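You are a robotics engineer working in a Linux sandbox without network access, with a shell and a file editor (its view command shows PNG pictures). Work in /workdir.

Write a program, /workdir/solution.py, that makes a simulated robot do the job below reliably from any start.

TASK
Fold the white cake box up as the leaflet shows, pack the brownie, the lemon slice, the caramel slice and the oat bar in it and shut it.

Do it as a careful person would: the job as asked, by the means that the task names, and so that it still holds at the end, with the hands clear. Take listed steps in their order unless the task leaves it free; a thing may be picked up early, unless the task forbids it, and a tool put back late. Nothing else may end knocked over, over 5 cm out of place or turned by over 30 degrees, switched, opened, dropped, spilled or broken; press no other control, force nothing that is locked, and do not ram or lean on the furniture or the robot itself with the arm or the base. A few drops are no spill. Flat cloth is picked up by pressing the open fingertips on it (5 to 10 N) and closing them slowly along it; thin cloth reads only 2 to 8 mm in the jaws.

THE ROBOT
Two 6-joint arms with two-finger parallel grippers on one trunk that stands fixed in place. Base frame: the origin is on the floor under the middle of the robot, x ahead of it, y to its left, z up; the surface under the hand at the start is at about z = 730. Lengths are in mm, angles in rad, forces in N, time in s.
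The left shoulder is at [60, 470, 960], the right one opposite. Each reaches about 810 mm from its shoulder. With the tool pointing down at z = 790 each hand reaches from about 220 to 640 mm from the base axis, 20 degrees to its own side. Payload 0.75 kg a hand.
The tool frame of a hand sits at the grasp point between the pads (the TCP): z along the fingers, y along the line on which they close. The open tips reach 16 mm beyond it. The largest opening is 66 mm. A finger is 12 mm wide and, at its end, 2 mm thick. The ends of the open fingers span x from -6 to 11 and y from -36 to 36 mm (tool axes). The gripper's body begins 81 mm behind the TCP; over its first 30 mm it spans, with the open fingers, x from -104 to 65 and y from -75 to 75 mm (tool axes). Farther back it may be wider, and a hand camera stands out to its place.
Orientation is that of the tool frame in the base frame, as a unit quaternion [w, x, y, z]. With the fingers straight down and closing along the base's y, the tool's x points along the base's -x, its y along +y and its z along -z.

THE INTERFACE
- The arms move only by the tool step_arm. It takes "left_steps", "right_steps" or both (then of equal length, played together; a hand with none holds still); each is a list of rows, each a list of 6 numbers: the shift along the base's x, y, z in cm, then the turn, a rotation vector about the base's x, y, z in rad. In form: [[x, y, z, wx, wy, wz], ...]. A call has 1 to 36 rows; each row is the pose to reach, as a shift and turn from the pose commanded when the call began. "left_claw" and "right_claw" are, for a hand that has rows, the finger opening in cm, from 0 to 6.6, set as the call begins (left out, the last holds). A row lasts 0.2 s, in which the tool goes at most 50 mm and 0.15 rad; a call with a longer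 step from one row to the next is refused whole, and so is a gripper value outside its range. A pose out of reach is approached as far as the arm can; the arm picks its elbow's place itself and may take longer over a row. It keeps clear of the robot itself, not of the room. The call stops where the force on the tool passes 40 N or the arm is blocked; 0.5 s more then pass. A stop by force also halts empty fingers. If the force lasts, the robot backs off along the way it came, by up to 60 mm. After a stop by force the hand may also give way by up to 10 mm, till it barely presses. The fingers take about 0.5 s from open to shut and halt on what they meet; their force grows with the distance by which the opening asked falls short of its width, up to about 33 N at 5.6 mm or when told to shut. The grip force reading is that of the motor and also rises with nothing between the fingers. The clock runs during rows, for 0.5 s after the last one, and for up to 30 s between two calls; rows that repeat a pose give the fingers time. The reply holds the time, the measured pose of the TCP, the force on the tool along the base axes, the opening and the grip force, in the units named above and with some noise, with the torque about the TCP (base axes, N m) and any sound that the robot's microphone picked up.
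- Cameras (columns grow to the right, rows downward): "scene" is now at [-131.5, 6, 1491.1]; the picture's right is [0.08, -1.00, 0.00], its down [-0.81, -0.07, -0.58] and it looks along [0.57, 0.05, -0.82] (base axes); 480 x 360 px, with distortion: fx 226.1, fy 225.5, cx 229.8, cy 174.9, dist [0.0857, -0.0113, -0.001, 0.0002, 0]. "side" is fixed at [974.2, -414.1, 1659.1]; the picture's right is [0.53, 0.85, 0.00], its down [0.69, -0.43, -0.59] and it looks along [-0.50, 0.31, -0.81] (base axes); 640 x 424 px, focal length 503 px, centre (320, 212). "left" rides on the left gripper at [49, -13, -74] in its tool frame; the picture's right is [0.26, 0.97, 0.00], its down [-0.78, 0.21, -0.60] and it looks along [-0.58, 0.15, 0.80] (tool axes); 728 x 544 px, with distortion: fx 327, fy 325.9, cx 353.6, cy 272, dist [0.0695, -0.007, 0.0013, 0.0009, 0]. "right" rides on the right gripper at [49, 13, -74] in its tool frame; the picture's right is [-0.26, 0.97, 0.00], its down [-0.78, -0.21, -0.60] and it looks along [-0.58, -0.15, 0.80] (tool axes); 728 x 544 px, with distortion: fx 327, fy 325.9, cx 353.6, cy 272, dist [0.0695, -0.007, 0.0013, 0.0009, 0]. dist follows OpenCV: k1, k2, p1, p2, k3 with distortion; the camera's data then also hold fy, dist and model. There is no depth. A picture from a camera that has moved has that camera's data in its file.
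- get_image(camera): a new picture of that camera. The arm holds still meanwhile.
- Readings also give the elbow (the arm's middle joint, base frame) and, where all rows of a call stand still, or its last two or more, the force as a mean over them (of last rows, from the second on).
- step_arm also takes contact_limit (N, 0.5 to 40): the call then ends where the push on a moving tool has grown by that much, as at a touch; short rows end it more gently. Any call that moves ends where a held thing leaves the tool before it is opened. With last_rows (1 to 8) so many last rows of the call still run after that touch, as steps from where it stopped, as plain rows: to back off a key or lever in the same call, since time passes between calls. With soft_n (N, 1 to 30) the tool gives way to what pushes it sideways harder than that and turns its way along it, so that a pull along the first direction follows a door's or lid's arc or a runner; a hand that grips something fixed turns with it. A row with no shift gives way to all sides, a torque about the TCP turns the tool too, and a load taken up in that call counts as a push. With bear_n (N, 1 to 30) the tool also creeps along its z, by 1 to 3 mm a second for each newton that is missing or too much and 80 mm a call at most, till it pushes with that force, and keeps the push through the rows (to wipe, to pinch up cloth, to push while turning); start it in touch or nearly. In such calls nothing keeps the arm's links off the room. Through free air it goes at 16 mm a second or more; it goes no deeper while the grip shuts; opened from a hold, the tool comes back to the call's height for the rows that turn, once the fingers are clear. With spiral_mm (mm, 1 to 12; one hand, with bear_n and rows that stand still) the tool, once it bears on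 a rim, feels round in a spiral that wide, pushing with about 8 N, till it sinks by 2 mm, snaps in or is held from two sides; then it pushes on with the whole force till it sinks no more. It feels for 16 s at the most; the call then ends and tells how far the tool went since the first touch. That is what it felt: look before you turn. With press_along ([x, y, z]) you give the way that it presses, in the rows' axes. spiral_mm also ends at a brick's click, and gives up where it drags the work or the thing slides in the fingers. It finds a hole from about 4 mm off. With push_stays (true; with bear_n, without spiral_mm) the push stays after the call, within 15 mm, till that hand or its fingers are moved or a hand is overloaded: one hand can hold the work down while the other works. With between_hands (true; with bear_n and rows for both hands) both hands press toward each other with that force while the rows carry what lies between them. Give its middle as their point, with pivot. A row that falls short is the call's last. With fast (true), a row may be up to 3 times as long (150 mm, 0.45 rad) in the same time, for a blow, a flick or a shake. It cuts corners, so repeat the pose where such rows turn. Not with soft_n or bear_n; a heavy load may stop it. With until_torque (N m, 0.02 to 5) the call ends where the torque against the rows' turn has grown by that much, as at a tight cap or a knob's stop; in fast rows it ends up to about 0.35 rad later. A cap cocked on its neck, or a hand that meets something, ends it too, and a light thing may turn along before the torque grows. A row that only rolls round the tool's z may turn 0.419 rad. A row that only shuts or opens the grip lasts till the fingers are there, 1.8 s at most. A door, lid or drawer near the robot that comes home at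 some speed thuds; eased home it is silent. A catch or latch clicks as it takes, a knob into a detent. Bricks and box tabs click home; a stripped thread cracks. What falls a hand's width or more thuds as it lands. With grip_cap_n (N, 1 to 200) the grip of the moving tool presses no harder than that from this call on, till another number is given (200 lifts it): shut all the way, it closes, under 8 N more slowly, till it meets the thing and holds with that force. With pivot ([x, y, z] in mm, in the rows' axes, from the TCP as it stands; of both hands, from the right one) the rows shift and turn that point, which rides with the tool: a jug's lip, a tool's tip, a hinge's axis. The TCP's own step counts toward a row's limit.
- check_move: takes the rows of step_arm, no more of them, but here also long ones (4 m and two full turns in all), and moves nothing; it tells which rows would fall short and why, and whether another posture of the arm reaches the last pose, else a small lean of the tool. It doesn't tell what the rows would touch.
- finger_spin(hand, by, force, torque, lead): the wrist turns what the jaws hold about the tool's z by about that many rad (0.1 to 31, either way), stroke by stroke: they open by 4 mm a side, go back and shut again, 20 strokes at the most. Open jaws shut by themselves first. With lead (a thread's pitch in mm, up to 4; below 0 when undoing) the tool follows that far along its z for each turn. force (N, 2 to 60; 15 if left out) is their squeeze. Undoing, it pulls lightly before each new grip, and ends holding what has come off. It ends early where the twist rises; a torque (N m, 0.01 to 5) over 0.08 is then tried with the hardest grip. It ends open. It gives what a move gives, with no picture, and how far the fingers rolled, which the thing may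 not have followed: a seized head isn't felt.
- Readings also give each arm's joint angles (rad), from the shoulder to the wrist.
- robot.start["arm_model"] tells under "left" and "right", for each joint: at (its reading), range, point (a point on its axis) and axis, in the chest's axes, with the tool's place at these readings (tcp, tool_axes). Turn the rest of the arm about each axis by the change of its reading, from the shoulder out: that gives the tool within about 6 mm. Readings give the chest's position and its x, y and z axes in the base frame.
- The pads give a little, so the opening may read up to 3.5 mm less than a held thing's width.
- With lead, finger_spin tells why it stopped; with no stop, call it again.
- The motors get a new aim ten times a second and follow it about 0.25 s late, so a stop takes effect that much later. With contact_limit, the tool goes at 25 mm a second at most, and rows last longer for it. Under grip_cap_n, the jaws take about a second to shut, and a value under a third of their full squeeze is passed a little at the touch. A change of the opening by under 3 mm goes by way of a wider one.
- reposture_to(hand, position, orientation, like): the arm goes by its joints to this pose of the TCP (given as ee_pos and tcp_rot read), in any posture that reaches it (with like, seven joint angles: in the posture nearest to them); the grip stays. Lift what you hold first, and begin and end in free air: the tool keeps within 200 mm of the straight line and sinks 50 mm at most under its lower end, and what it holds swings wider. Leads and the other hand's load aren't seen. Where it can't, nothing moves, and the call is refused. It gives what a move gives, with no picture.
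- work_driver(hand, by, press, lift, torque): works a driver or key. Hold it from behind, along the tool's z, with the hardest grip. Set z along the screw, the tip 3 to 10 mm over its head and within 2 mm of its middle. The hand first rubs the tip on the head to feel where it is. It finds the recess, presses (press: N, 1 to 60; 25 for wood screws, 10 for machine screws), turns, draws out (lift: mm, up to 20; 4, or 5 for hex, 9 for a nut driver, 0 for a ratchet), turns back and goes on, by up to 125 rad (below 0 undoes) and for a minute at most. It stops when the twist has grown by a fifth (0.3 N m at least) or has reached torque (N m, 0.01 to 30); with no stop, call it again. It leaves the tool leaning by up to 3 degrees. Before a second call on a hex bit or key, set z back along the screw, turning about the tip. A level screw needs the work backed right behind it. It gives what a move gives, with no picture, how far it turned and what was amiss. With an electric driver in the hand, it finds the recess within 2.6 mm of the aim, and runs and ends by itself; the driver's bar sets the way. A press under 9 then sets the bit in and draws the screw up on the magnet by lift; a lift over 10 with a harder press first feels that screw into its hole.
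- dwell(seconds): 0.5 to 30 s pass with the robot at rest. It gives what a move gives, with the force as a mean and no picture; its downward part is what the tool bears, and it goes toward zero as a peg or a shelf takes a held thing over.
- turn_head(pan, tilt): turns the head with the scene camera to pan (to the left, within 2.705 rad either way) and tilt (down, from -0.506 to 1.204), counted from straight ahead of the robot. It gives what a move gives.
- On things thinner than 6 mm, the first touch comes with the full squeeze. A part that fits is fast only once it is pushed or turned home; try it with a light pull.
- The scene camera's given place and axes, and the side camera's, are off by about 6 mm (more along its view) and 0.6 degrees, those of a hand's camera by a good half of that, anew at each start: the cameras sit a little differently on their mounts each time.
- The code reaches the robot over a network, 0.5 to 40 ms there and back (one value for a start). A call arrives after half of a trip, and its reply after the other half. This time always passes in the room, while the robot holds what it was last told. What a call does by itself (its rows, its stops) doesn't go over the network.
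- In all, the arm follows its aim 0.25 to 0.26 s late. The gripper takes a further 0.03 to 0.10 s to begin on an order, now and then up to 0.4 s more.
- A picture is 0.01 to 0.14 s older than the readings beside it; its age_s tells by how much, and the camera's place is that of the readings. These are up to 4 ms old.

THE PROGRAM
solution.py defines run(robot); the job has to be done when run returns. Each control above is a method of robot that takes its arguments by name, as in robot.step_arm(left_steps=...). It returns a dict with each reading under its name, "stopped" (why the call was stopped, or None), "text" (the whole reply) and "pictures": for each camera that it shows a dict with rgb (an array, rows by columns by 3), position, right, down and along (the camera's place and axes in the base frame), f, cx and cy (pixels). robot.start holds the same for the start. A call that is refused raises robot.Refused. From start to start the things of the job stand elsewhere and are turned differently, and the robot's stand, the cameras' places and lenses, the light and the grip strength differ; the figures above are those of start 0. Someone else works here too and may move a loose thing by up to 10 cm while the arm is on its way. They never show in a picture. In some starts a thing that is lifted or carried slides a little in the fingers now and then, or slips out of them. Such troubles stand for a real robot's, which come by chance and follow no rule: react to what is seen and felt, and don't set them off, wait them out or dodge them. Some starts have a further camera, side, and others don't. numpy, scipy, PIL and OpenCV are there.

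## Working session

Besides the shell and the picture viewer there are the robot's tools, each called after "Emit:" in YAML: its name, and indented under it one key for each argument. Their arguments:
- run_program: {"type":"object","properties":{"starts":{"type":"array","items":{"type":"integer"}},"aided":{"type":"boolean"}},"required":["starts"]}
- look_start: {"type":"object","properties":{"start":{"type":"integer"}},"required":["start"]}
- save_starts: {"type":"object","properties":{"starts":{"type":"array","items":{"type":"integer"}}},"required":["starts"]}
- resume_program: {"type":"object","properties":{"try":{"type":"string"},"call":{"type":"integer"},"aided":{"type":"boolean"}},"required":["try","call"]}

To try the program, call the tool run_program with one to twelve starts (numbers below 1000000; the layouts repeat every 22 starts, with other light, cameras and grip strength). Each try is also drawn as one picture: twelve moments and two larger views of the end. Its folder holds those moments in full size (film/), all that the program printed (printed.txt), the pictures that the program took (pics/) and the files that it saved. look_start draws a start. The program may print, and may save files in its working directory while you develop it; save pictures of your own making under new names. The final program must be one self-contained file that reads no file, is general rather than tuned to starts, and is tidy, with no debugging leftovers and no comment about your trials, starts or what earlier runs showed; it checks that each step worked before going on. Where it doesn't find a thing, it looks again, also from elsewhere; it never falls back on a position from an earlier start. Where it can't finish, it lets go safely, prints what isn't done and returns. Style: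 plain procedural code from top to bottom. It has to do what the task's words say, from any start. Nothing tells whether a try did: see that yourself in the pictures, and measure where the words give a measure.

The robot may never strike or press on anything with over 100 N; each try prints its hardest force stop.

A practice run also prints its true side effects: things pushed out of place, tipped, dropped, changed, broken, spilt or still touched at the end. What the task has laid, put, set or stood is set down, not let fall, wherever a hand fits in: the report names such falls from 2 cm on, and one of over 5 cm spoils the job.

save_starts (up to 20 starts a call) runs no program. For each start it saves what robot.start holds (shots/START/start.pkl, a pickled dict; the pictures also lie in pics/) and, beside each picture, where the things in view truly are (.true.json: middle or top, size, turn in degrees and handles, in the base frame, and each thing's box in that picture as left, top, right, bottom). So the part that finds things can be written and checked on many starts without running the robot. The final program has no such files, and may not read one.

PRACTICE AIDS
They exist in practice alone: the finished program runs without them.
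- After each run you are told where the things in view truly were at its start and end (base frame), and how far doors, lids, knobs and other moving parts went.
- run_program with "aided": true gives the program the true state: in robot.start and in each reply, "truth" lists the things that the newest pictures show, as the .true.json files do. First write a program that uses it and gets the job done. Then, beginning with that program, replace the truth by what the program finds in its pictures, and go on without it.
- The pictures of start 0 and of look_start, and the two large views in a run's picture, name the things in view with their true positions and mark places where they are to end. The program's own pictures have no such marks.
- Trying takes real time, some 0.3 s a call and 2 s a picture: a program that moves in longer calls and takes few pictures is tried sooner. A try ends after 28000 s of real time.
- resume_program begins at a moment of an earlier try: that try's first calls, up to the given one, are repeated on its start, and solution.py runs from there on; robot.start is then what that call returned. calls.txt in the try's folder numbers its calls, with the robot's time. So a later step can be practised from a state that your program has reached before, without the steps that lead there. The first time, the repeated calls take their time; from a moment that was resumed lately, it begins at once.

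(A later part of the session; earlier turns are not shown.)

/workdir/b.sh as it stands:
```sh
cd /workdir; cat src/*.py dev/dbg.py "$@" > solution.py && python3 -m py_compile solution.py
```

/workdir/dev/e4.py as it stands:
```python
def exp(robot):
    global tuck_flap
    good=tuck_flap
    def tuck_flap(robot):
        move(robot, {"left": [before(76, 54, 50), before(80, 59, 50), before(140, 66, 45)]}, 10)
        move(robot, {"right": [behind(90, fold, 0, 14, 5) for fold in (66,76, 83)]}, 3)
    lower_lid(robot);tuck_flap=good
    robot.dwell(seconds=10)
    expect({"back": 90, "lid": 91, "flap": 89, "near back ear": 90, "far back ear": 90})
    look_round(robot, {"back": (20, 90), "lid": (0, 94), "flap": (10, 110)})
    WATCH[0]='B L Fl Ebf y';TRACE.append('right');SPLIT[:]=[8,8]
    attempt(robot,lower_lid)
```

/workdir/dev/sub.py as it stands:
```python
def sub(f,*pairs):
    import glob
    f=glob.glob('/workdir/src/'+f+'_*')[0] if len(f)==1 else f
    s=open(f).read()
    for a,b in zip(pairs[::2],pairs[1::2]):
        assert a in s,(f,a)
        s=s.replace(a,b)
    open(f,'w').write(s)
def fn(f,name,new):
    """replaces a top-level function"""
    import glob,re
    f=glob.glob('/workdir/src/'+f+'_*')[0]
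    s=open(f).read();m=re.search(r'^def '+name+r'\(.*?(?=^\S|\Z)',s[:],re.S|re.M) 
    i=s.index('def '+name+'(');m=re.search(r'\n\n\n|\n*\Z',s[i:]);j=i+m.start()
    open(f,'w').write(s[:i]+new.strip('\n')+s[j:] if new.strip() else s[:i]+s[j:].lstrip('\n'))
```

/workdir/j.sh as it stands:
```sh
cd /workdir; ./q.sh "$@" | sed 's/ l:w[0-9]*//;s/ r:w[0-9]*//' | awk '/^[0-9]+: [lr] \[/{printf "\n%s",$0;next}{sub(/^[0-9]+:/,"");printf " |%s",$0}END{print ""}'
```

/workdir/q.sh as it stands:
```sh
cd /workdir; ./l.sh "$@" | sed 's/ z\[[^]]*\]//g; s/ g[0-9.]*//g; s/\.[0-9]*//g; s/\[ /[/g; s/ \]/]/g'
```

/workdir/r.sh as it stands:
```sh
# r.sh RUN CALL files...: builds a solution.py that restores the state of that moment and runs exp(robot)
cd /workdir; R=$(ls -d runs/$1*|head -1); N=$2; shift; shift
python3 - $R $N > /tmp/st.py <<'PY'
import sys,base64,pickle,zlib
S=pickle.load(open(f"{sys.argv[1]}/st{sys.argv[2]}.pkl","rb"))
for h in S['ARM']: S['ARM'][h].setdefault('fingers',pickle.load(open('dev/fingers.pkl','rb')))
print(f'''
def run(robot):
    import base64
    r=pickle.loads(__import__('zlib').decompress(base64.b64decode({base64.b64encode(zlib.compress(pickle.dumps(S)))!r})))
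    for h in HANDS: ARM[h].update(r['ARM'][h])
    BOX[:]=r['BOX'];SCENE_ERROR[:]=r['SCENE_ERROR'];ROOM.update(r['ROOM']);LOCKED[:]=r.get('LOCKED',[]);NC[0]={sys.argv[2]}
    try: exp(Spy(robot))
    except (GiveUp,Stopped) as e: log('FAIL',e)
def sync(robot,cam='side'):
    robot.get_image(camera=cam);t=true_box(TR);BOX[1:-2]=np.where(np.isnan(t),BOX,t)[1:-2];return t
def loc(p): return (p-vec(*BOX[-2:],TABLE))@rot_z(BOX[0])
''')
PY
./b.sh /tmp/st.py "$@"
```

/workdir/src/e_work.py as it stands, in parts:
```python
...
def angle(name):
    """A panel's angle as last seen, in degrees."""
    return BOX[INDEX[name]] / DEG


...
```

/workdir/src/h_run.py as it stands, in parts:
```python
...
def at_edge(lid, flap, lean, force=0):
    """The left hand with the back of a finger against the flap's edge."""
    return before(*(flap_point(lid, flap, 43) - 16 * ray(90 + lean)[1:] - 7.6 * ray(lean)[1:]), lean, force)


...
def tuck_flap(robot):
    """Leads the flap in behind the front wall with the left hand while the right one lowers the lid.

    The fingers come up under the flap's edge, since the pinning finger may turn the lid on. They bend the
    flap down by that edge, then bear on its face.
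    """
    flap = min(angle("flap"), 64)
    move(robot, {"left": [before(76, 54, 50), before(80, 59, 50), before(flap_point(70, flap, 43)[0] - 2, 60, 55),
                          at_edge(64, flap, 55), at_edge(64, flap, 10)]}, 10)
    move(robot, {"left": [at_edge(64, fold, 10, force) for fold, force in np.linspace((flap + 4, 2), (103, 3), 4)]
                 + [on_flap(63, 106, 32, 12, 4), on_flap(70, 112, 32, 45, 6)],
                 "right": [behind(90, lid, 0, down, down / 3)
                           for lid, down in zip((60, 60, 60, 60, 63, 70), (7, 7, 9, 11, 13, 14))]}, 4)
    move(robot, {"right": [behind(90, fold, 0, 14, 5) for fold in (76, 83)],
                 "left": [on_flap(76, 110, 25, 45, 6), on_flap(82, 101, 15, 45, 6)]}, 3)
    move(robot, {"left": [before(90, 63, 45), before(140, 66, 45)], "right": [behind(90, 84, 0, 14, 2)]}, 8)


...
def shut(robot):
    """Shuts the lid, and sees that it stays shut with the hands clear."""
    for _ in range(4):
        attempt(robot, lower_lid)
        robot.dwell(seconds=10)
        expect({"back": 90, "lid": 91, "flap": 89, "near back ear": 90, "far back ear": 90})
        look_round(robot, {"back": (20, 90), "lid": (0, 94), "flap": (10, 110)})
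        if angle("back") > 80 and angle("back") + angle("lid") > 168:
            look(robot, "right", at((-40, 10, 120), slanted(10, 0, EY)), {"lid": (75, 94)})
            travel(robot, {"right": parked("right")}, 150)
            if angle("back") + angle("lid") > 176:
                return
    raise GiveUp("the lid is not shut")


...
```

Emit:
resume_program:
  try: "150_start240"
  call: 418
  aided: true

```text
start 240: the program ran to its end; ended at 1320 s after 80 calls; force stops 0; side effects: none; picture: runs/160_start240/film.png
truly, at the start (base frame, mm): white cake box middle [418.0, -88.0, 731.0], turned 173.0 degrees; brownie middle [426.0, 234.0, 746.0], turned -83.0 degrees; white cake box inside top [418.0, -89.0, 733.0], turned 173.0 degrees; lemon slice middle [497.0, 246.0, 744.0], turned -88.0 degrees; caramel slice middle [569.0, 253.0, 745.0], turned -90.0 degrees; oat bar middle [641.0, 250.0, 745.0], turned -84.0 degrees; white cake box right side middle [292.0, -73.0, 731.0], turned to 0.0 degrees (shut 90.0, open 0.0); white cake box right front ear middle [305.0, 39.0, 731.0], turned to -0.0 degrees (shut 90.0, open 0.0); white cake box right back ear middle [279.0, -184.0, 731.0], turned to 0.0 degrees (shut 90.0, open 0.0); white cake box front wall middle [431.0, 24.0, 731.0], turned to -0.0 degrees (shut 90.0, open 0.0); white cake box back wall middle [405.0, -199.0, 731.0], turned to -0.0 degrees (shut 90.0, open 0.0); white cake box wall top middle [434.0, 53.0, 731.0], turned to -0.0 degrees (shut 90.0, open 0.0); white cake box inner wall middle [437.0, 81.0, 731.0], turned to -0.0 degrees (shut 90.0, open 0.0); small steel tray middle [533.0, 245.0, 735.0], turned -86.0 degrees; white cake box right lid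 wing middle [277.0, -296.0, 731.0], turned to 0.0 degrees (shut 90.0, open 0.0); chimney biscuit middle [518.0, 478.0, 766.0], turned -90.0 degrees
truly, at the end (base frame, mm): white cake box middle [383.0, -41.0, 731.0], turned 179.0 degrees; brownie middle [439.0, 1.0, 745.0], turned -91.0 degrees; white cake box inside top [383.0, -42.0, 733.0], turned 179.0 degrees; lemon slice middle [384.0, -2.0, 743.0], turned -89.0 degrees; caramel slice middle [386.0, -85.0, 744.0], turned -91.0 degrees; oat bar middle [332.0, -10.0, 744.0], turned -90.0 degrees; white cake box wall top middle [385.0, 43.0, 783.0], turned to 85.6 degrees (shut 90.0, open 0.0); white cake box front wall middle [385.0, 46.0, 757.0], turned to 89.5 degrees (shut 90.0, open 0.0); white cake box inner wall middle [385.0, 39.0, 758.0], turned to 93.5 degrees (shut 90.0, open 0.0); white cake box lid flap middle [383.0, -91.0, 942.0], turned to 23.0 degrees (shut 90.0, open 0.0); white cake box lid middle [382.0, -131.0, 850.0], turned to 55.9 degrees (shut 90.0, open 0.0); white cake box left lid wing middle [479.0, -113.0, 846.0], turned to 91.0 degrees (shut 90.0, open 0.0); white cake box right lid wing middle [285.0, -110.0, 846.0], turned to 90.0 degrees (shut 90.0, open 0.0); white cake box left side middle [485.0, -42.0, 757.0], turned to 89.1 degrees (shut 90.0, open 0.0); white cake box right side middle [282.0, -39.0, 757.0], turned to 89.1 degrees (shut 90.0, open 0.0); white cake box back wall middle [382.0, -143.0, 752.0], turned to 53.1 degrees (shut 90.0, open 0.0)
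truly, parts that move: white cake box right side turns from 90 (shut) to 0 (open) degrees: 0 at the start, 0 to 89.1 on the way, 89.1 at the end; white cake box right front ear turns from 90 (shut) to 0 (open) degrees: -0 at the start, -0 to -0 on the way, -0 at the end; white cake box right back ear turns from 90 (shut) to 0 (open) degrees: 0 at the start, 0 to 105.2 on the way, 88.2 at the end; white cake box front wall turns from 90 (shut) to 0 (open) degrees: -0 at the start, -0 to 90.5 on the way, 89.5 at the end; white cake box back wall turns from 90 (shut) to 0 (open) degrees: -0 at the start, -0 to 90.6 on the way, 53.1 at the end; white cake box wall top turns from 90 (shut) to 0 (open) degrees: -0 at the start, -0 to 85.9 on the way, 85.6 at the end; white cake box inner wall turns from 90 (shut) to 0 (open) degrees: -0 at the start, -0 to 93.5 on the way, 93.5 at the end; white cake box right lid wing turns from 90 (shut) to 0 (open) degrees: 0 at the start, 0 to 90.4 on the way, 90 at the end
```

```bash
cd /workdir; ./j.sh | cut -c1-200 | awk 'NR>8' | head -24
```

```text
456: r [378 -154 63] w0 F[-1 -0 -4] | B55 L55 Ebf87 y-41
458: r [381 -122 65] w0 F[-6 -5 8] | B83 L58 Fl23 Ebf89 y-41
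460: r [380 -102 75] w65 F[-5 -4 1] | B84 L64 Fl23 Ebf89 y-41
462: r [381 -99 75] w65 F[-5 -5 4] | B85 L64 Fl23 Ebf89 y-41
464: r [381 -97 73] w65 F[-3 -5 10] | B87 L72 Fl23 Ebf89 y-41
466: r [381 -96 73] w65 F[-2 -3 9] | B87 L73 Fl23 Ebf89 y-41
468: r [381 -96 74] w65 F[-2 -4 12] | B88 L68 Fl24 Ebf90 y-41
470: r [381 -96 73] w65 F[-2 -2 11] | B88 L72 Fl25 Ebf90 y-41
472: r [381 -96 72] w64 F[-0 -1 12] | B87 L82 Fl25 Ebf89 y-41
474: r [380 -95 72] w64 F[-4 -4 12] | B87 L87 Fl25 Ebf89 y-41
476: r [380 -92 70] w64 F[-1 -4 12] | B90 L86 Fl25 Ebf90 y-41
478: r [380 -90 66] w64 F[-0 -4 13] | B90 L87 Fl25 Ebf90 y-41
480: r [380 -87 59] w66 F[-2 -6 15] | B90 L87 Fl25 Ebf90 y-41
482: r [380 -90 57] w65 F[-3 -5 18] | B87 L90 Fl24 Ebf89 y-41
484: r [380 -90 58] w65 F[4 4 15] | B87 L90 Fl24 Ebf89 y-41
486: r [380 -88 56] w65 F[-6 -8 20] | B89 L89 Fl6 Ebf90 y-41
488: r [380 -87 56] w65 F[-6 -9 21] | B90 L89 Fl6 Ebf90 y-40
490: r [380 -86 56] w65 F[-4 -6 21]
491: r [381 -123 96] w65 F[6 7 -2] | B81 L59 Fl23 Ebf89 y-41
493: r [379 -161 146] w65 F[6 6 -1] | B54 L56 Fl23 Ebf87 y-41
495: r [376 -199 191] w65 F[6 5 0] | B53 L56 Fl23 y-41
497: r [376 -209 203] w65 F[5 5 -0] | B53 L56 Fl23 y-41
```

```bash
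cd /workdir; python3 - <<'E'
import sys;sys.path.insert(0,'dev')
from sub import *
sub('h','''    flap = min(angle("flap"), 64)
''','''    flap = min(angle("flap"), 64)
    push = np.interp(flap, (25, 60), (9, 2))
''','at_edge(64, flap, 55), at_edge(64, flap, 10)]','at_edge(64, flap, 55, push / 2), at_edge(64, flap, 10, push)]','(flap + 4, 2)','(flap + 4, push)')
E
sed -i "s/WATCH\[0\]=.*/WATCH[0]='B L Fl y';TRACE.append('left');SPLIT[:]=[7,14]/" dev/e4.py; ./r.sh 150_start240 418 dev/e4.py
```

```text
(no output)
```

Emit:
resume_program:
  try: "150_start240"
  call: 418
  aided: true

```text
start 240: the program ran to its end; ended at 1324 s after 76 calls; force stops 0; side effects: none; picture: runs/161_start240/film.png
truly, at the start (base frame, mm): white cake box middle [418.0, -88.0, 731.0], turned 173.0 degrees; brownie middle [426.0, 234.0, 746.0], turned -83.0 degrees; white cake box inside top [418.0, -89.0, 733.0], turned 173.0 degrees; lemon slice middle [497.0, 246.0, 744.0], turned -88.0 degrees; caramel slice middle [569.0, 253.0, 745.0], turned -90.0 degrees; oat bar middle [641.0, 250.0, 745.0], turned -84.0 degrees; white cake box right side middle [292.0, -73.0, 731.0], turned to 0.0 degrees (shut 90.0, open 0.0); white cake box right front ear middle [305.0, 39.0, 731.0], turned to -0.0 degrees (shut 90.0, open 0.0); white cake box right back ear middle [279.0, -184.0, 731.0], turned to 0.0 degrees (shut 90.0, open 0.0); white cake box front wall middle [431.0, 24.0, 731.0], turned to -0.0 degrees (shut 90.0, open 0.0); white cake box back wall middle [405.0, -199.0, 731.0], turned to -0.0 degrees (shut 90.0, open 0.0); white cake box wall top middle [434.0, 53.0, 731.0], turned to -0.0 degrees (shut 90.0, open 0.0); white cake box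 inner wall middle [437.0, 81.0, 731.0], turned to -0.0 degrees (shut 90.0, open 0.0); small steel tray middle [533.0, 245.0, 735.0], turned -86.0 degrees; white cake box right lid wing middle [277.0, -296.0, 731.0], turned to 0.0 degrees (shut 90.0, open 0.0); chimney biscuit middle [518.0, 478.0, 766.0], turned -90.0 degrees
truly, at the end (base frame, mm): white cake box middle [383.0, -40.0, 731.0], turned 179.0 degrees; brownie middle [438.0, 2.0, 745.0], turned -91.0 degrees; white cake box inside top [383.0, -42.0, 733.0], turned 179.0 degrees; lemon slice middle [384.0, -1.0, 743.0], turned -89.0 degrees; caramel slice middle [386.0, -85.0, 744.0], turned -91.0 degrees; oat bar middle [332.0, -10.0, 744.0], turned -90.0 degrees; white cake box wall top middle [384.0, 43.0, 783.0], turned to 85.6 degrees (shut 90.0, open 0.0); white cake box front wall middle [384.0, 47.0, 757.0], turned to 89.5 degrees (shut 90.0, open 0.0); white cake box inner wall middle [384.0, 40.0, 758.0], turned to 93.5 degrees (shut 90.0, open 0.0); white cake box lid flap middle [384.0, 35.0, 756.0], turned to 85.4 degrees (shut 90.0, open 0.0); white cake box lid middle [383.0, -47.0, 780.0], turned to 94.3 degrees (shut 90.0, open 0.0); white cake box left side middle [485.0, -42.0, 757.0], turned to 89.6 degrees (shut 90.0, open 0.0); white cake box left lid wing middle [480.0, -46.0, 760.0], turned to 91.1 degrees (shut 90.0, open 0.0); white cake box right side middle [281.0, -39.0, 757.0], turned to 89.6 degrees (shut 90.0, open 0.0); white cake box right lid wing middle [286.0, -43.0, 760.0], turned to 90.1 degrees (shut 90.0, open 0.0); white cake box back wall middle [382.0, -128.0, 757.0], turned to 87.6 degrees (shut 90.0, open 0.0)
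truly, parts that move: white cake box right side turns from 90 (shut) to 0 (open) degrees: 0 at the start, 0 to 89.6 on the way, 89.6 at the end; white cake box right front ear turns from 90 (shut) to 0 (open) degrees: -0 at the start, -0 to -0 on the way, -0 at the end; white cake box right back ear turns from 90 (shut) to 0 (open) degrees: 0 at the start, 0 to 91.9 on the way, 89.5 at the end; white cake box front wall turns from 90 (shut) to 0 (open) degrees: -0 at the start, -0 to 90.5 on the way, 89.5 at the end; white cake box back wall turns from 90 (shut) to 0 (open) degrees: -0 at the start, -0 to 90.6 on the way, 87.6 at the end; white cake box wall top turns from 90 (shut) to 0 (open) degrees: -0 at the start, -0 to 85.9 on the way, 85.6 at the end; white cake box inner wall turns from 90 (shut) to 0 (open) degrees: -0 at the start, -0 to 93.5 on the way, 93.5 at the end; white cake box right lid wing turns from 90 (shut) to 0 (open) degrees: 0 at the start, 0 to 90.4 on the way, 90.1 at the end
```

```bash
cd /workdir; ./j.sh | cut -c1-200 | awk 'NR>8' | head -15
```

```text
456: l [385 32 53] w0 F[-1 1 17] | B53 L54 y-41
458: l [385 32 53] w0 F[-2 3 17] | B84 L66 Fl23 y-40
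460: l [385 32 53] w0 F[-2 2 18] | B83 L64 Fl23 y-41
462: l [385 32 53] w0 F[-1 1 16] | B86 L73 Fl23 y-41
464: l [384 59 78] w0 F[-0 1 -5] | B86 L78 Fl24 y-40
466: l [382 50 116] w0 F[1 2 -3] | B88 L63 Fl32 y-40
468: l [383 55 114] w0 F[-2 10 0] | B88 L62 Fl40 y-40
470: l [382 48 90] w0 F[-3 10 0] | B86 L66 Fl67 y-40
472: l [382 35 70] w0 F[-5 9 2] | B85 L70 Fl92 y-40
474: l [381 25 81] w0 F[3 0 -6] | B85 L67 Fl102 y-40
476: l [381 23 86] w0 F[6 -3 -0] | B85 L72 Fl106 y-39
478: l [380 21 78] w0 F[0 3 3] | B86 L75 Fl111 y-39
480: l [381 32 61] w0 F[1 4 2] | B87 L86 Fl94 y-40
482: l [385 98 66] w0 F[5 -4 -5] | B87 L87 Fl91 y-40
484: l [385 98 66] w0 F[4 -3 -4] | B88 L94 Fl86 y-40
```

```bash
cd /workdir; sed -i 's/angle("lid") > 176/angle("lid") > 175/' src/h_run.py; ./b.sh
```

```text
(no output)
```

Emit:
run_program:
  starts: [242,243,244,245,246,247,248,249]
  aided: true

```text
start 242: the program ran to its end; ended at 1343 s after 456 calls; force stops 0; side effects: none; picture: runs/162_start242/film.png
truly, at the start (base frame, mm): white cake box middle [459.0, -157.0, 731.0], turned 156.0 degrees; brownie middle [427.0, 280.0, 746.0], turned -99.0 degrees; white cake box inside top [458.0, -159.0, 733.0], turned 156.0 degrees; lemon slice middle [499.0, 271.0, 744.0], turned -104.0 degrees; caramel slice middle [569.0, 258.0, 745.0], turned -106.0 degrees; oat bar middle [638.0, 237.0, 745.0], turned -100.0 degrees; white cake box right side middle [343.0, -105.0, 731.0], turned to 0.0 degrees (shut 90.0, open 0.0); white cake box right front ear middle [389.0, -3.0, 731.0], turned to -0.0 degrees (shut 90.0, open 0.0); white cake box right back ear middle [297.0, -207.0, 731.0], turned to 0.0 degrees (shut 90.0, open 0.0); white cake box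 front wall middle [505.0, -55.0, 731.0], turned to -0.0 degrees (shut 90.0, open 0.0); white cake box wall top middle [517.0, -28.0, 731.0], turned to -0.0 degrees (shut 90.0, open 0.0); white cake box back wall middle [413.0, -260.0, 731.0], turned to -0.0 degrees (shut 90.0, open 0.0); white cake box inner wall middle [528.0, -3.0, 731.0], turned to -0.0 degrees (shut 90.0, open 0.0); small steel tray middle [533.0, 261.0, 735.0], turned -102.0 degrees; white cake box right lid wing middle [261.0, -313.0, 731.0], turned to 0.0 degrees (shut 90.0, open 0.0); chimney biscuit middle [518.0, 428.0, 766.0], turned -90.0 degrees
truly, at the end (base frame, mm): white cake box middle [381.0, -45.0, 731.0], turned 180.0 degrees; brownie middle [435.0, -4.0, 745.0], turned -90.0 degrees; white cake box inside top [381.0, -47.0, 733.0], turned 180.0 degrees; lemon slice middle [385.0, -84.0, 743.0], turned -90.0 degrees; caramel slice middle [381.0, -7.0, 744.0], turned -90.0 degrees; oat bar middle [328.0, -17.0, 744.0], turned -89.0 degrees; chimney biscuit middle [518.0, 428.0, 766.0], turned -90.0 degrees; forked tree biscuit middle [566.0, 428.0, 776.0], turned -90.0 degrees; fence biscuit middle [518.0, 513.0, 760.0], turned -90.0 degrees; snowman biscuit middle [566.0, 513.0, 775.0], turned -90.0 degrees; forked tree biscuit middle [614.0, 428.0, 776.0], turned -90.0 degrees; white cake box back wall middle [381.0, -132.0, 757.0], turned to 90.0 degrees (shut 90.0, open 0.0); fence biscuit middle [518.0, 598.0, 760.0], turned -90.0 degrees; small steel tray middle [533.0, 261.0, 735.0], turned -102.0 degrees; pointed tree biscuit middle [614.0, 513.0, 781.0], turned -90.0 degrees; white cake box left back ear middle [454.0, -129.0, 757.0], turned to 89.6 degrees (shut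 90.0, open 0.0)
truly, parts that move: white cake box right side turns from 90 (shut) to 0 (open) degrees: 0 at the start, 0 to 148.6 on the way, 89.4 at the end; white cake box right front ear turns from 90 (shut) to 0 (open) degrees: -0 at the start, -29.5 to 148.8 on the way, 89.6 at the end; white cake box right back ear turns from 90 (shut) to 0 (open) degrees: 0 at the start, -30 to 150.8 on the way, 89.6 at the end; white cake box front wall turns from 90 (shut) to 0 (open) degrees: -0 at the start, -0.2 to 90.5 on the way, 89.4 at the end; white cake box wall top turns from 90 (shut) to 0 (open) degrees: -0 at the start, -0.6 to 90.4 on the way, 88.5 at the end; white cake box back wall turns from 90 (shut) to 0 (open) degrees: -0 at the start, -1.1 to 90.5 on the way, 90 at the end; white cake box inner wall turns from 90 (shut) to 0 (open) degrees: -0 at the start, -0 to 135.3 on the way, 90.7 at the end; white cake box right lid wing turns from 90 (shut) to 0 (open) degrees: 0 at the start, 0 to 163.4 on the way, 90.9 at the end

start 243: the program ran to its end; ended at 1379 s after 494 calls; force stops 0; side effects: lemon slice broken; picture: runs/162_start243/film.png
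truly, at the start (base frame, mm): white cake box middle [436.0, -12.0, 731.0], turned -164.0 degrees; brownie middle [588.0, 304.0, 746.0], turned 105.0 degrees; white cake box inside top [436.0, -13.0, 733.0], turned -164.0 degrees; lemon slice middle [519.0, 283.0, 744.0], turned 100.0 degrees; caramel slice middle [448.0, 266.0, 745.0], turned 98.0 degrees; oat bar middle [377.0, 258.0, 745.0], turned 104.0 degrees; chimney biscuit middle [518.0, 478.0, 766.0], turned -90.0 degrees; small steel tray middle [483.0, 278.0, 735.0], turned 102.0 degrees; forked tree biscuit middle [566.0, 478.0, 776.0], turned -90.0 degrees; white cake box right side middle [313.0, -46.0, 731.0], turned to 0.0 degrees (shut 90.0, open 0.0); fence biscuit middle [518.0, 563.0, 760.0], turned -90.0 degrees; white cake box right front ear middle [283.0, 63.0, 731.0], turned to -0.0 degrees (shut 90.0, open 0.0); white cake box inner wall middle [390.0, 152.0, 731.0], turned to -0.0 degrees (shut 90.0, open 0.0); snowman biscuit middle [566.0, 563.0, 775.0], turned -90.0 degrees; forked tree biscuit middle [614.0, 478.0, 776.0], turned -90.0 degrees; white cake box front wall middle [406.0, 97.0, 731.0], turned to -0.0 degrees (shut 90.0, open 0.0)
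truly, at the end (base frame, mm): white cake box middle [382.0, -47.0, 731.0], turned -180.0 degrees; brownie middle [329.0, -4.0, 745.0], turned 91.0 degrees; white cake box inside top [382.0, -49.0, 733.0], turned -180.0 degrees; lemon slice middle [331.0, -88.0, 743.0], turned 90.0 degrees; caramel slice middle [384.0, -11.0, 744.0], turned 90.0 degrees; oat bar middle [437.0, -14.0, 744.0], turned 90.0 degrees; chimney biscuit middle [518.0, 478.0, 766.0], turned -90.0 degrees; forked tree biscuit middle [566.0, 478.0, 776.0], turned -90.0 degrees; small steel tray middle [483.0, 278.0, 735.0], turned 102.0 degrees; fence biscuit middle [518.0, 563.0, 760.0], turned -90.0 degrees; snowman biscuit middle [566.0, 563.0, 775.0], turned -90.0 degrees; forked tree biscuit middle [614.0, 478.0, 776.0], turned -90.0 degrees; white cake box back wall middle [382.0, -134.0, 757.0], turned to 90.0 degrees (shut 90.0, open 0.0); white cake box left back ear middle [455.0, -130.0, 757.0], turned to 89.6 degrees (shut 90.0, open 0.0); white cake box right back ear middle [309.0, -131.0, 757.0], turned to 89.6 degrees (shut 90.0, open 0.0); pointed tree biscuit middle [614.0, 563.0, 781.0], turned -90.0 degrees
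truly, parts that move: white cake box right side turns from 90 (shut) to 0 (open) degrees: 0 at the start, 0 to 148.7 on the way, 89.4 at the end; white cake box right front ear turns from 90 (shut) to 0 (open) degrees: -0 at the start, -29.8 to 151.1 on the way, 89.6 at the end; white cake box inner wall turns from 90 (shut) to 0 (open) degrees: -0 at the start, -0 to 135.6 on the way, 90.1 at the end; white cake box front wall turns from 90 (shut) to 0 (open) degrees: -0 at the start, -0.2 to 90.6 on the way, 89.4 at the end; white cake box right back ear turns from 90 (shut) to 0 (open) degrees: 0 at the start, -30.2 to 147.3 on the way, 89.6 at the end; white cake box right lid wing turns from 90 (shut) to 0 (open) degrees: 0 at the start, 0 to 159.8 on the way, 90.6 at the end; white cake box lid flap turns from 90 (shut) to 0 (open) degrees: 0 at the start, 0 to 114 on the way, 88.2 at the end; white cake box lid turns from 90 (shut) to 0 (open) degrees: 0 at the start, -2 to 92 on the way, 92 at the end

start 244: the program ran to its end; ended at 1446 s after 551 calls; force stops 0; side effects: caramel slice broken; caramel slice was let fall 3 cm into its place; picture: runs/162_start244/film.png
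truly, at the start (base frame, mm): white cake box middle [279.0, -75.0, 731.0], turned 172.0 degrees; brownie middle [284.0, 217.0, 746.0], turned -106.0 degrees; white cake box inside top [279.0, -76.0, 733.0], turned 172.0 degrees; lemon slice middle [354.0, 201.0, 744.0], turned -111.0 degrees; caramel slice middle [423.0, 180.0, 745.0], turned -113.0 degrees; oat bar middle [489.0, 151.0, 745.0], turned -107.0 degrees; chimney biscuit middle [418.0, 428.0, 766.0], turned -90.0 degrees; forked tree biscuit middle [466.0, 428.0, 776.0], turned -90.0 degrees; forked tree biscuit middle [514.0, 428.0, 776.0], turned -90.0 degrees; snowman biscuit middle [466.0, 513.0, 775.0], turned -90.0 degrees; fence biscuit middle [418.0, 513.0, 760.0], turned -90.0 degrees; pointed tree biscuit middle [514.0, 513.0, 781.0], turned -90.0 degrees; white cake box front wall middle [294.0, 37.0, 731.0], turned to -0.0 degrees (shut 90.0, open 0.0); small biscuit holder middle [490.0, 513.0, 739.0], turned -90.0 degrees; ridge biscuit middle [562.0, 513.0, 766.0], turned -90.0 degrees; white cake box wall top middle [297.0, 65.0, 731.0], turned to -0.0 degrees (shut 90.0, open 0.0)
truly, at the end (base frame, mm): white cake box middle [378.0, -51.0, 731.0], turned 179.0 degrees; brownie middle [433.0, -8.0, 745.0], turned -91.0 degrees; white cake box inside top [378.0, -53.0, 733.0], turned 179.0 degrees; lemon slice middle [325.0, -89.0, 754.0], turned -91.0 degrees; caramel slice middle [392.0, -51.0, 744.0], turned -94.0 degrees; oat bar middle [326.0, -21.0, 744.0], turned -91.0 degrees; chimney biscuit middle [418.0, 428.0, 766.0], turned -90.0 degrees; forked tree biscuit middle [466.0, 428.0, 776.0], turned -90.0 degrees; forked tree biscuit middle [514.0, 428.0, 776.0], turned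 -90.0 degrees; snowman biscuit middle [466.0, 513.0, 775.0], turned -90.0 degrees; fence biscuit middle [418.0, 513.0, 760.0], turned -90.0 degrees; pointed tree biscuit middle [514.0, 513.0, 781.0], turned -90.0 degrees; small biscuit holder middle [490.0, 513.0, 739.0], turned -90.0 degrees; gingerbread man middle [466.0, 598.0, 774.0], turned -90.0 degrees; ridge biscuit middle [562.0, 513.0, 766.0], turned -90.0 degrees; fence biscuit middle [418.0, 598.0, 760.0], turned -90.0 degrees
truly, parts that move: white cake box front wall turns from 90 (shut) to 0 (open) degrees: -0 at the start, -0.2 to 90.6 on the way, 89.4 at the end; white cake box wall top turns from 90 (shut) to 0 (open) degrees: -0 at the start, -0.5 to 91.3 on the way, 89.4 at the end; white cake box left lid wing turns from 90 (shut) to 0 (open) degrees: 0 at the start, 0 to 164 on the way, 89.8 at the end; white cake box lid flap turns from 90 (shut) to 0 (open) degrees: 0 at the start, 0 to 113.3 on the way, 88.5 at the end; white cake box inner wall turns from 90 (shut) to 0 (open) degrees: -0 at the start, -0 to 135 on the way, 89.8 at the end; white cake box left front ear turns from 90 (shut) to 0 (open) degrees: -0 at the start, -33.4 to 148.6 on the way, 89.6 at the end; white cake box left side turns from 90 (shut) to 0 (open) degrees: 0 at the start, 0 to 149.7 on the way, 89.4 at the end; white cake box right side turns from 90 (shut) to 0 (open) degrees: 0 at the start, 0 to 148.2 on the way, 89.4 at the end

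start 245: the program ran to its end; ended at 1391 s after 503 calls; force stops 0; side effects: caramel slice broken; picture: runs/162_start245/film.png
truly, at the start (base frame, mm): white cake box middle [353.0, -83.0, 731.0], turned 158.0 degrees; brownie middle [730.0, 280.0, 746.0], turned 89.0 degrees; white cake box inside top [353.0, -84.0, 733.0], turned 158.0 degrees; lemon slice middle [657.0, 278.0, 744.0], turned 84.0 degrees; caramel slice middle [585.0, 281.0, 745.0], turned 82.0 degrees; oat bar middle [514.0, 293.0, 745.0], turned 88.0 degrees; white cake box right side middle [235.0, -36.0, 731.0], turned to 0.0 degrees (shut 90.0, open 0.0); white cake box right front ear middle [276.0, 68.0, 731.0], turned to -0.0 degrees (shut 90.0, open 0.0); white cake box right back ear middle [194.0, -140.0, 731.0], turned to 0.0 degrees (shut 90.0, open 0.0); white cake box front wall middle [394.0, 22.0, 731.0], turned to -0.0 degrees (shut 90.0, open 0.0); white cake box back wall middle [312.0, -187.0, 731.0], turned to -0.0 degrees (shut 90.0, open 0.0); white cake box wall top middle [405.0, 49.0, 731.0], turned to -0.0 degrees (shut 90.0, open 0.0); white cake box inner wall middle [415.0, 75.0, 731.0], turned to -0.0 degrees (shut 90.0, open 0.0); white cake box left side middle [471.0, -130.0, 731.0], turned to 0.0 degrees (shut 90.0, open 0.0); white cake box left front ear middle [513.0, -25.0, 731.0], turned to -0.0 degrees (shut 90.0, open 0.0); white cake box right lid wing middle [163.0, -247.0, 731.0], turned to 0.0 degrees (shut 90.0, open 0.0)
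truly, at the end (base frame, mm): white cake box middle [381.0, -43.0, 731.0], turned -179.0 degrees; brownie middle [386.0, -95.0, 745.0], turned 2.0 degrees; white cake box inside top [381.0, -45.0, 733.0], turned -179.0 degrees; lemon slice middle [328.0, -11.0, 743.0], turned 91.0 degrees; caramel slice middle [385.0, -10.0, 744.0], turned 91.0 degrees; oat bar middle [434.0, -13.0, 744.0], turned 92.0 degrees; chimney biscuit middle [468.0, 478.0, 766.0], turned -90.0 degrees; forked tree biscuit middle [516.0, 478.0, 776.0], turned -90.0 degrees; fence biscuit middle [468.0, 563.0, 760.0], turned -90.0 degrees; forked tree biscuit middle [564.0, 478.0, 776.0], turned -90.0 degrees; snowman biscuit middle [516.0, 563.0, 775.0], turned -90.0 degrees; pointed tree biscuit middle [564.0, 563.0, 781.0], turned -90.0 degrees; white cake box back wall middle [383.0, -130.0, 757.0], turned to 90.0 degrees (shut 90.0, open 0.0); small biscuit holder middle [540.0, 563.0, 739.0], turned -90.0 degrees; white cake box right back ear middle [309.0, -128.0, 757.0], turned to 89.6 degrees (shut 90.0, open 0.0); white cake box left back ear middle [456.0, -125.0, 757.0], turned to 89.6 degrees (shut 90.0, open 0.0)
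truly, parts that move: white cake box right side turns from 90 (shut) to 0 (open) degrees: 0 at the start, 0 to 147.5 on the way, 89.4 at the end; white cake box right front ear turns from 90 (shut) to 0 (open) degrees: -0 at the start, -27.4 to 153.9 on the way, 89.6 at the end; white cake box right back ear turns from 90 (shut) to 0 (open) degrees: 0 at the start, -27.8 to 150.4 on the way, 89.6 at the end; white cake box front wall turns from 90 (shut) to 0 (open) degrees: -0 at the start, -0.1 to 90.6 on the way, 89.4 at the end; white cake box back wall turns from 90 (shut) to 0 (open) degrees: -0 at the start, -0.8 to 90.5 on the way, 90 at the end; white cake box wall top turns from 90 (shut) to 0 (open) degrees: -0 at the start, -0.2 to 89.3 on the way, 88.5 at the end; white cake box inner wall turns from 90 (shut) to 0 (open) degrees: -0 at the start, -0 to 133.6 on the way, 90.7 at the end; white cake box left side turns from 90 (shut) to 0 (open) degrees: 0 at the start, 0 to 147.6 on the way, 89.4 at the end

start 246: the program ran to its end; ended at 1278 s after 452 calls; force stops 0; side effects: none; picture: runs/162_start246/film.png
truly, at the start (base frame, mm): white cake box middle [439.0, -146.0, 731.0], turned -169.0 degrees; brownie middle [649.0, 217.0, 746.0], turned 89.0 degrees; white cake box inside top [439.0, -148.0, 733.0], turned -169.0 degrees; lemon slice middle [577.0, 215.0, 744.0], turned 84.0 degrees; caramel slice middle [505.0, 218.0, 745.0], turned 82.0 degrees; oat bar middle [433.0, 231.0, 745.0], turned 88.0 degrees; small steel tray middle [541.0, 221.0, 735.0], turned 86.0 degrees; white cake box inner wall middle [408.0, 21.0, 731.0], turned to -0.0 degrees (shut 90.0, open 0.0); white cake box right front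 ear middle [293.0, -59.0, 731.0], turned to -0.0 degrees (shut 90.0, open 0.0); chimney biscuit middle [518.0, 428.0, 766.0], turned -90.0 degrees; white cake box wall top middle [413.0, -7.0, 731.0], turned to -0.0 degrees (shut 90.0, open 0.0); white cake box right side middle [314.0, -169.0, 731.0], turned to 0.0 degrees (shut 90.0, open 0.0); forked tree biscuit middle [566.0, 428.0, 776.0], turned -90.0 degrees; white cake box front wall middle [418.0, -36.0, 731.0], turned to -0.0 degrees (shut 90.0, open 0.0); white cake box left front ear middle [543.0, -12.0, 731.0], turned to -0.0 degrees (shut 90.0, open 0.0); forked tree biscuit middle [614.0, 428.0, 776.0], turned -90.0 degrees
truly, at the end (base frame, mm): white cake box middle [376.0, -44.0, 731.0], turned 180.0 degrees; brownie middle [324.0, -4.0, 745.0], turned 90.0 degrees; white cake box inside top [376.0, -46.0, 733.0], turned 180.0 degrees; lemon slice middle [326.0, -85.0, 743.0], turned 90.0 degrees; caramel slice middle [379.0, -10.0, 744.0], turned 90.0 degrees; oat bar middle [430.0, -16.0, 744.0], turned 91.0 degrees; chimney biscuit middle [518.0, 428.0, 766.0], turned -90.0 degrees; forked tree biscuit middle [566.0, 428.0, 776.0], turned -90.0 degrees; fence biscuit middle [518.0, 513.0, 760.0], turned -90.0 degrees; snowman biscuit middle [566.0, 513.0, 775.0], turned -90.0 degrees; forked tree biscuit middle [614.0, 428.0, 776.0], turned -90.0 degrees; white cake box back wall middle [375.0, -132.0, 757.0], turned to 88.2 degrees (shut 90.0, open 0.0); fence biscuit middle [518.0, 598.0, 760.0], turned -90.0 degrees; pointed tree biscuit middle [614.0, 513.0, 781.0], turned -90.0 degrees; white cake box left back ear middle [448.0, -128.0, 757.0], turned to 89.5 degrees (shut 90.0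, open 0.0); white cake box right back ear middle [302.0, -127.0, 757.0], turned to 89.5 degrees (shut 90.0, open 0.0)
truly, parts that move: white cake box inner wall turns from 90 (shut) to 0 (open) degrees: -0 at the start, -0 to 133.1 on the way, 86.5 at the end; white cake box right front ear turns from 90 (shut) to 0 (open) degrees: -0 at the start, -29.4 to 147.9 on the way, 89.6 at the end; white cake box wall top turns from 90 (shut) to 0 (open) degrees: -0 at the start, -0.5 to 94.6 on the way, 92.7 at the end; white cake box right side turns from 90 (shut) to 0 (open) degrees: 0 at the start, 0 to 148.6 on the way, 89.5 at the end; white cake box front wall turns from 90 (shut) to 0 (open) degrees: -0 at the start, -0.1 to 90.5 on the way, 89.5 at the end; white cake box left front ear turns from 90 (shut) to 0 (open) degrees: -0 at the start, -26.8 to 150.7 on the way, 89.6 at the end; white cake box right lid wing turns from 90 (shut) to 0 (open) degrees: 0 at the start, 0 to 160.1 on the way, 90.8 at the end; white cake box lid turns from 90 (shut) to 0 (open) degrees: 0 at the start, -1.9 to 93.5 on the way, 93.5 at the end

start 247: the program ran to its end; ended at 1288 s after 450 calls; force stops 1, the hardest at 40 N; side effects: none; picture: runs/162_start247/film.png
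truly, at the start (base frame, mm): white cake box middle [353.0, -62.0, 731.0], turned 163.0 degrees; brownie middle [521.0, 229.0, 746.0], turned 60.0 degrees; white cake box inside top [353.0, -63.0, 733.0], turned 163.0 degrees; lemon slice middle [457.0, 262.0, 744.0], turned 55.0 degrees; caramel slice middle [395.0, 299.0, 745.0], turned 53.0 degrees; oat bar middle [338.0, 344.0, 745.0], turned 59.0 degrees; chimney biscuit middle [418.0, 478.0, 766.0], turned -90.0 degrees; forked tree biscuit middle [466.0, 478.0, 776.0], turned -90.0 degrees; white cake box front wall middle [387.0, 45.0, 731.0], turned to -0.0 degrees (shut 90.0, open 0.0); forked tree biscuit middle [514.0, 478.0, 776.0], turned -90.0 degrees; fence biscuit middle [418.0, 563.0, 760.0], turned -90.0 degrees; snowman biscuit middle [466.0, 563.0, 775.0], turned -90.0 degrees; white cake box wall top middle [396.0, 73.0, 731.0], turned to -0.0 degrees (shut 90.0, open 0.0); white cake box right side middle [232.0, -23.0, 731.0], turned to 0.0 degrees (shut 90.0, open 0.0); white cake box back wall middle [320.0, -169.0, 731.0], turned to -0.0 degrees (shut 90.0, open 0.0); white cake box right front ear middle [266.0, 84.0, 731.0], turned to -0.0 degrees (shut 90.0, open 0.0)
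truly, at the end (base frame, mm): white cake box middle [379.0, -45.0, 731.0], turned 180.0 degrees; brownie middle [328.0, -1.0, 745.0], turned -90.0 degrees; white cake box inside top [379.0, -47.0, 733.0], turned 180.0 degrees; lemon slice middle [328.0, -81.0, 743.0], turned -90.0 degrees; caramel slice middle [383.0, -8.0, 744.0], turned -90.0 degrees; oat bar middle [435.0, -15.0, 744.0], turned -91.0 degrees; chimney biscuit middle [418.0, 478.0, 766.0], turned -90.0 degrees; forked tree biscuit middle [466.0, 478.0, 776.0], turned -90.0 degrees; forked tree biscuit middle [514.0, 478.0, 776.0], turned -90.0 degrees; snowman biscuit middle [466.0, 563.0, 775.0], turned -90.0 degrees; fence biscuit middle [418.0, 563.0, 760.0], turned -90.0 degrees; small steel tray middle [428.0, 284.0, 735.0], turned 57.0 degrees; pointed tree biscuit middle [514.0, 563.0, 781.0], turned -90.0 degrees; small biscuit holder middle [490.0, 563.0, 739.0], turned -90.0 degrees; ridge biscuit middle [562.0, 563.0, 766.0], turned -90.0 degrees; white cake box back wall middle [379.0, -132.0, 757.0], turned to 90.0 degrees (shut 90.0, open 0.0)
truly, parts that move: white cake box front wall turns from 90 (shut) to 0 (open) degrees: -0 at the start, -0.2 to 90.5 on the way, 89.4 at the end; white cake box wall top turns from 90 (shut) to 0 (open) degrees: -0 at the start, -0.5 to 92.9 on the way, 90.8 at the end; white cake box right side turns from 90 (shut) to 0 (open) degrees: 0 at the start, 0 to 148.6 on the way, 89.5 at the end; white cake box back wall turns from 90 (shut) to 0 (open) degrees: -0 at the start, -0.7 to 90.5 on the way, 90 at the end; white cake box right front ear turns from 90 (shut) to 0 (open) degrees: -0 at the start, -29.6 to 150.6 on the way, 89.6 at the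 end; white cake box left lid wing turns from 90 (shut) to 0 (open) degrees: 0 at the start, 0 to 168.1 on the way, 89.5 at the end; white cake box lid flap turns from 90 (shut) to 0 (open) degrees: 0 at the start, 0 to 113.3 on the way, 88 at the end; white cake box lid turns from 90 (shut) to 0 (open) degrees: 0 at the start, -1.8 to 92.2 on the way, 92.2 at the end

start 248: the program ran to its end; ended at 1284 s after 459 calls; force stops 0; side effects: none; picture: runs/162_start248/film.png
truly, at the start (base frame, mm): white cake box middle [361.0, -170.0, 731.0], turned 178.0 degrees; brownie middle [424.0, 247.0, 746.0], turned -77.0 degrees; white cake box inside top [361.0, -172.0, 733.0], turned 178.0 degrees; lemon slice middle [494.0, 266.0, 744.0], turned -82.0 degrees; caramel slice middle [564.0, 280.0, 745.0], turned -84.0 degrees; oat bar middle [636.0, 285.0, 745.0], turned -78.0 degrees; white cake box front wall middle [365.0, -58.0, 731.0], turned to -0.0 degrees (shut 90.0, open 0.0); white cake box wall top middle [366.0, -29.0, 731.0], turned to -0.0 degrees (shut 90.0, open 0.0); white cake box inner wall middle [367.0, -1.0, 731.0], turned to -0.0 degrees (shut 90.0, open 0.0); white cake box right front ear middle [238.0, -54.0, 731.0], turned to -0.0 degrees (shut 90.0, open 0.0); white cake box right side middle [234.0, -166.0, 731.0], turned to 0.0 degrees (shut 90.0, open 0.0); white cake box left front ear middle [492.0, -62.0, 731.0], turned to -0.0 degrees (shut 90.0, open 0.0); white cake box left side middle [488.0, -175.0, 731.0], turned to 0.0 degrees (shut 90.0, open 0.0); white cake box back wall middle [358.0, -283.0, 731.0], turned to -0.0 degrees (shut 90.0, open 0.0); white cake box right back ear middle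 [231.0, -278.0, 731.0], turned to 0.0 degrees (shut 90.0, open 0.0); chimney biscuit middle [468.0, 428.0, 766.0], turned -90.0 degrees
truly, at the end (base frame, mm): white cake box middle [377.0, -46.0, 731.0], turned 180.0 degrees; brownie middle [432.0, -2.0, 745.0], turned -90.0 degrees; white cake box inside top [377.0, -48.0, 733.0], turned 180.0 degrees; lemon slice middle [381.0, -9.0, 743.0], turned -90.0 degrees; caramel slice middle [378.0, -87.0, 744.0], turned -91.0 degrees; oat bar middle [326.0, -15.0, 744.0], turned -90.0 degrees; chimney biscuit middle [468.0, 428.0, 766.0], turned -90.0 degrees; forked tree biscuit middle [516.0, 428.0, 776.0], turned -90.0 degrees; fence biscuit middle [468.0, 513.0, 760.0], turned -90.0 degrees; snowman biscuit middle [516.0, 513.0, 775.0], turned -90.0 degrees; forked tree biscuit middle [564.0, 428.0, 776.0], turned -90.0 degrees; pointed tree biscuit middle [564.0, 513.0, 781.0], turned -90.0 degrees; fence biscuit middle [468.0, 598.0, 760.0], turned -90.0 degrees; small biscuit holder middle [540.0, 513.0, 739.0], turned -90.0 degrees; gingerbread man middle [516.0, 598.0, 774.0], turned -90.0 degrees; small steel tray middle [530.0, 269.0, 735.0], turned -80.0 degrees
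truly, parts that move: white cake box front wall turns from 90 (shut) to 0 (open) degrees: -0 at the start, -0.2 to 90.6 on the way, 89.5 at the end; white cake box wall top turns from 90 (shut) to 0 (open) degrees: -0 at the start, -0.8 to 83.6 on the way, 83 at the end; white cake box inner wall turns from 90 (shut) to 0 (open) degrees: -0 at the start, -0 to 131.8 on the way, 96.2 at the end; white cake box right front ear turns from 90 (shut) to 0 (open) degrees: -0 at the start, -26.3 to 148.3 on the way, 89.6 at the end; white cake box right side turns from 90 (shut) to 0 (open) degrees: 0 at the start, 0 to 147.2 on the way, 89.4 at the end; white cake box left front ear turns from 90 (shut) to 0 (open) degrees: -0 at the start, -29.3 to 148.4 on the way, 89.6 at the end; white cake box left side turns from 90 (shut) to 0 (open) degrees: 0 at the start, 0 to 148.6 on the way, 89.4 at the end; white cake box back wall turns from 90 (shut) to 0 (open) degrees: -0 at the start, -1.4 to 90.5 on the way, 90 at the end

start 249: the program ran to its end; ended at 1176 s after 421 calls; force stops 0; side effects: none; picture: runs/162_start249/film.png
truly, at the start (base frame, mm): white cake box middle [398.0, -101.0, 731.0], turned -169.0 degrees; brownie middle [562.0, 240.0, 746.0], turned 106.0 degrees; white cake box inside top [398.0, -103.0, 733.0], turned -169.0 degrees; lemon slice middle [494.0, 217.0, 744.0], turned 101.0 degrees; caramel slice middle [424.0, 198.0, 745.0], turned 99.0 degrees; oat bar middle [352.0, 189.0, 745.0], turned 105.0 degrees; small steel tray middle [458.0, 211.0, 735.0], turned 103.0 degrees; white cake box inner wall middle [364.0, 65.0, 731.0], turned to -0.0 degrees (shut 90.0, open 0.0); chimney biscuit middle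 [518.0, 428.0, 766.0], turned -90.0 degrees; white cake box wall top middle [370.0, 37.0, 731.0], turned to -0.0 degrees (shut 90.0, open 0.0); forked tree biscuit middle [566.0, 428.0, 776.0], turned -90.0 degrees; white cake box right side middle [273.0, -126.0, 731.0], turned to 0.0 degrees (shut 90.0, open 0.0); white cake box front wall middle [375.0, 9.0, 731.0], turned to -0.0 degrees (shut 90.0, open 0.0); white cake box left front ear middle [500.0, 35.0, 731.0], turned to -0.0 degrees (shut 90.0, open 0.0); white cake box right front ear middle [251.0, -16.0, 731.0], turned to -0.0 degrees (shut 90.0, open 0.0); white cake box back wall middle [420.0, -211.0, 731.0], turned to -0.0 degrees (shut 90.0, open 0.0)
truly, at the end (base frame, mm): white cake box middle [383.0, -46.0, 731.0], turned -180.0 degrees; brownie middle [330.0, -5.0, 745.0], turned 90.0 degrees; white cake box inside top [383.0, -48.0, 733.0], turned -180.0 degrees; lemon slice middle [331.0, -83.0, 743.0], turned 91.0 degrees; caramel slice middle [384.0, -8.0, 744.0], turned 90.0 degrees; oat bar middle [386.0, -80.0, 744.0], turned 90.0 degrees; chimney biscuit middle [518.0, 428.0, 766.0], turned -90.0 degrees; forked tree biscuit middle [566.0, 428.0, 776.0], turned -90.0 degrees; fence biscuit middle [518.0, 513.0, 760.0], turned -90.0 degrees; snowman biscuit middle [566.0, 513.0, 775.0], turned -90.0 degrees; forked tree biscuit middle [614.0, 428.0, 776.0], turned -90.0 degrees; white cake box back wall middle [383.0, -134.0, 757.0], turned to 88.5 degrees (shut 90.0, open 0.0); fence biscuit middle [518.0, 598.0, 760.0], turned -90.0 degrees; small steel tray middle [458.0, 211.0, 735.0], turned 103.0 degrees; pointed tree biscuit middle [614.0, 513.0, 781.0], turned -90.0 degrees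; white cake box right back ear middle [310.0, -130.0, 757.0], turned to 89.5 degrees (shut 90.0, open 0.0)
truly, parts that move: white cake box inner wall turns from 90 (shut) to 0 (open) degrees: -0 at the start, -0 to 136.3 on the way, 98.5 at the end; white cake box wall top turns from 90 (shut) to 0 (open) degrees: -0 at the start, -0.5 to 82.3 on the way, 80.5 at the end; white cake box right side turns from 90 (shut) to 0 (open) degrees: 0 at the start, 0 to 148.9 on the way, 89.6 at the end; white cake box front wall turns from 90 (shut) to 0 (open) degrees: -0 at the start, -0.1 to 90.5 on the way, 89.5 at the end; white cake box left front ear turns from 90 (shut) to 0 (open) degrees: -0 at the start, -33.5 to 148.2 on the way, 89.6 at the end; white cake box right front ear turns from 90 (shut) to 0 (open) degrees: -0 at the start, -30.5 to 150.5 on the way, 89.6 at the end; white cake box back wall turns from 90 (shut) to 0 (open) degrees: -0 at the start, -0.9 to 90.5 on the way, 88.5 at the end; white cake box lid flap turns from 90 (shut) to 0 (open) degrees: 0 at the start, 0 to 112.3 on the way, 86.1 at the end
```

```bash
cd /workdir; for d in runs/162*; do echo $d $(tail -1 $d/log.txt); done
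```

```text
runs/162_start242 456: The box is folded, packed and shut.
runs/162_start243 494: The box is folded, packed and shut.
runs/162_start244 551: The box is folded, packed and shut.
runs/162_start245 503: The box is folded, packed and shut.
runs/162_start246 452: The box is folded, packed and shut.
runs/162_start247 450: The box is folded, packed and shut.
runs/162_start248 459: The box is folded, packed and shut.
runs/162_start249 421: The box is folded, packed and shut.
```

```bash
cd /workdir; for s in 243 244 245; do echo == $s; grep -A60 ': pack' runs/162_start$s/log.txt | grep -v ' see ' | cut -c1-110; done
```

```text
== 243
350: pack
356: move_cake brownie
372: move_cake lemon slice
379: STOP stopped in row 7 (left hand): the held thing left the tool; the commanded pose is now the measured o
396: move_cake lemon slice
420: move_cake lemon slice
436: move_cake caramel slice
452: move_cake oat bar
466: shut
466: lower_lid
494: The box is folded, packed and shut.
== 244
326: pack
332: move_cake oat bar
348: move_cake caramel slice
355: STOP stopped in row 7 (left hand): the held thing left the tool; the commanded pose is now the measured o
372: move_cake caramel slice
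396: move_cake caramel slice
420: move_cake caramel slice
444: move_cake caramel slice
468: move_cake caramel slice
493: move_cake lemon slice
509: move_cake brownie
523: shut
523: lower_lid
551: The box is folded, packed and shut.
== 245
395: pack
401: move_cake brownie
417: move_cake lemon slice
433: move_cake caramel slice
440: STOP stopped in row 7 (left hand): the held thing left the tool; the commanded pose is now the measured o
461: move_cake oat bar
475: shut
475: lower_lid
503: The box is folded, packed and shut.
```

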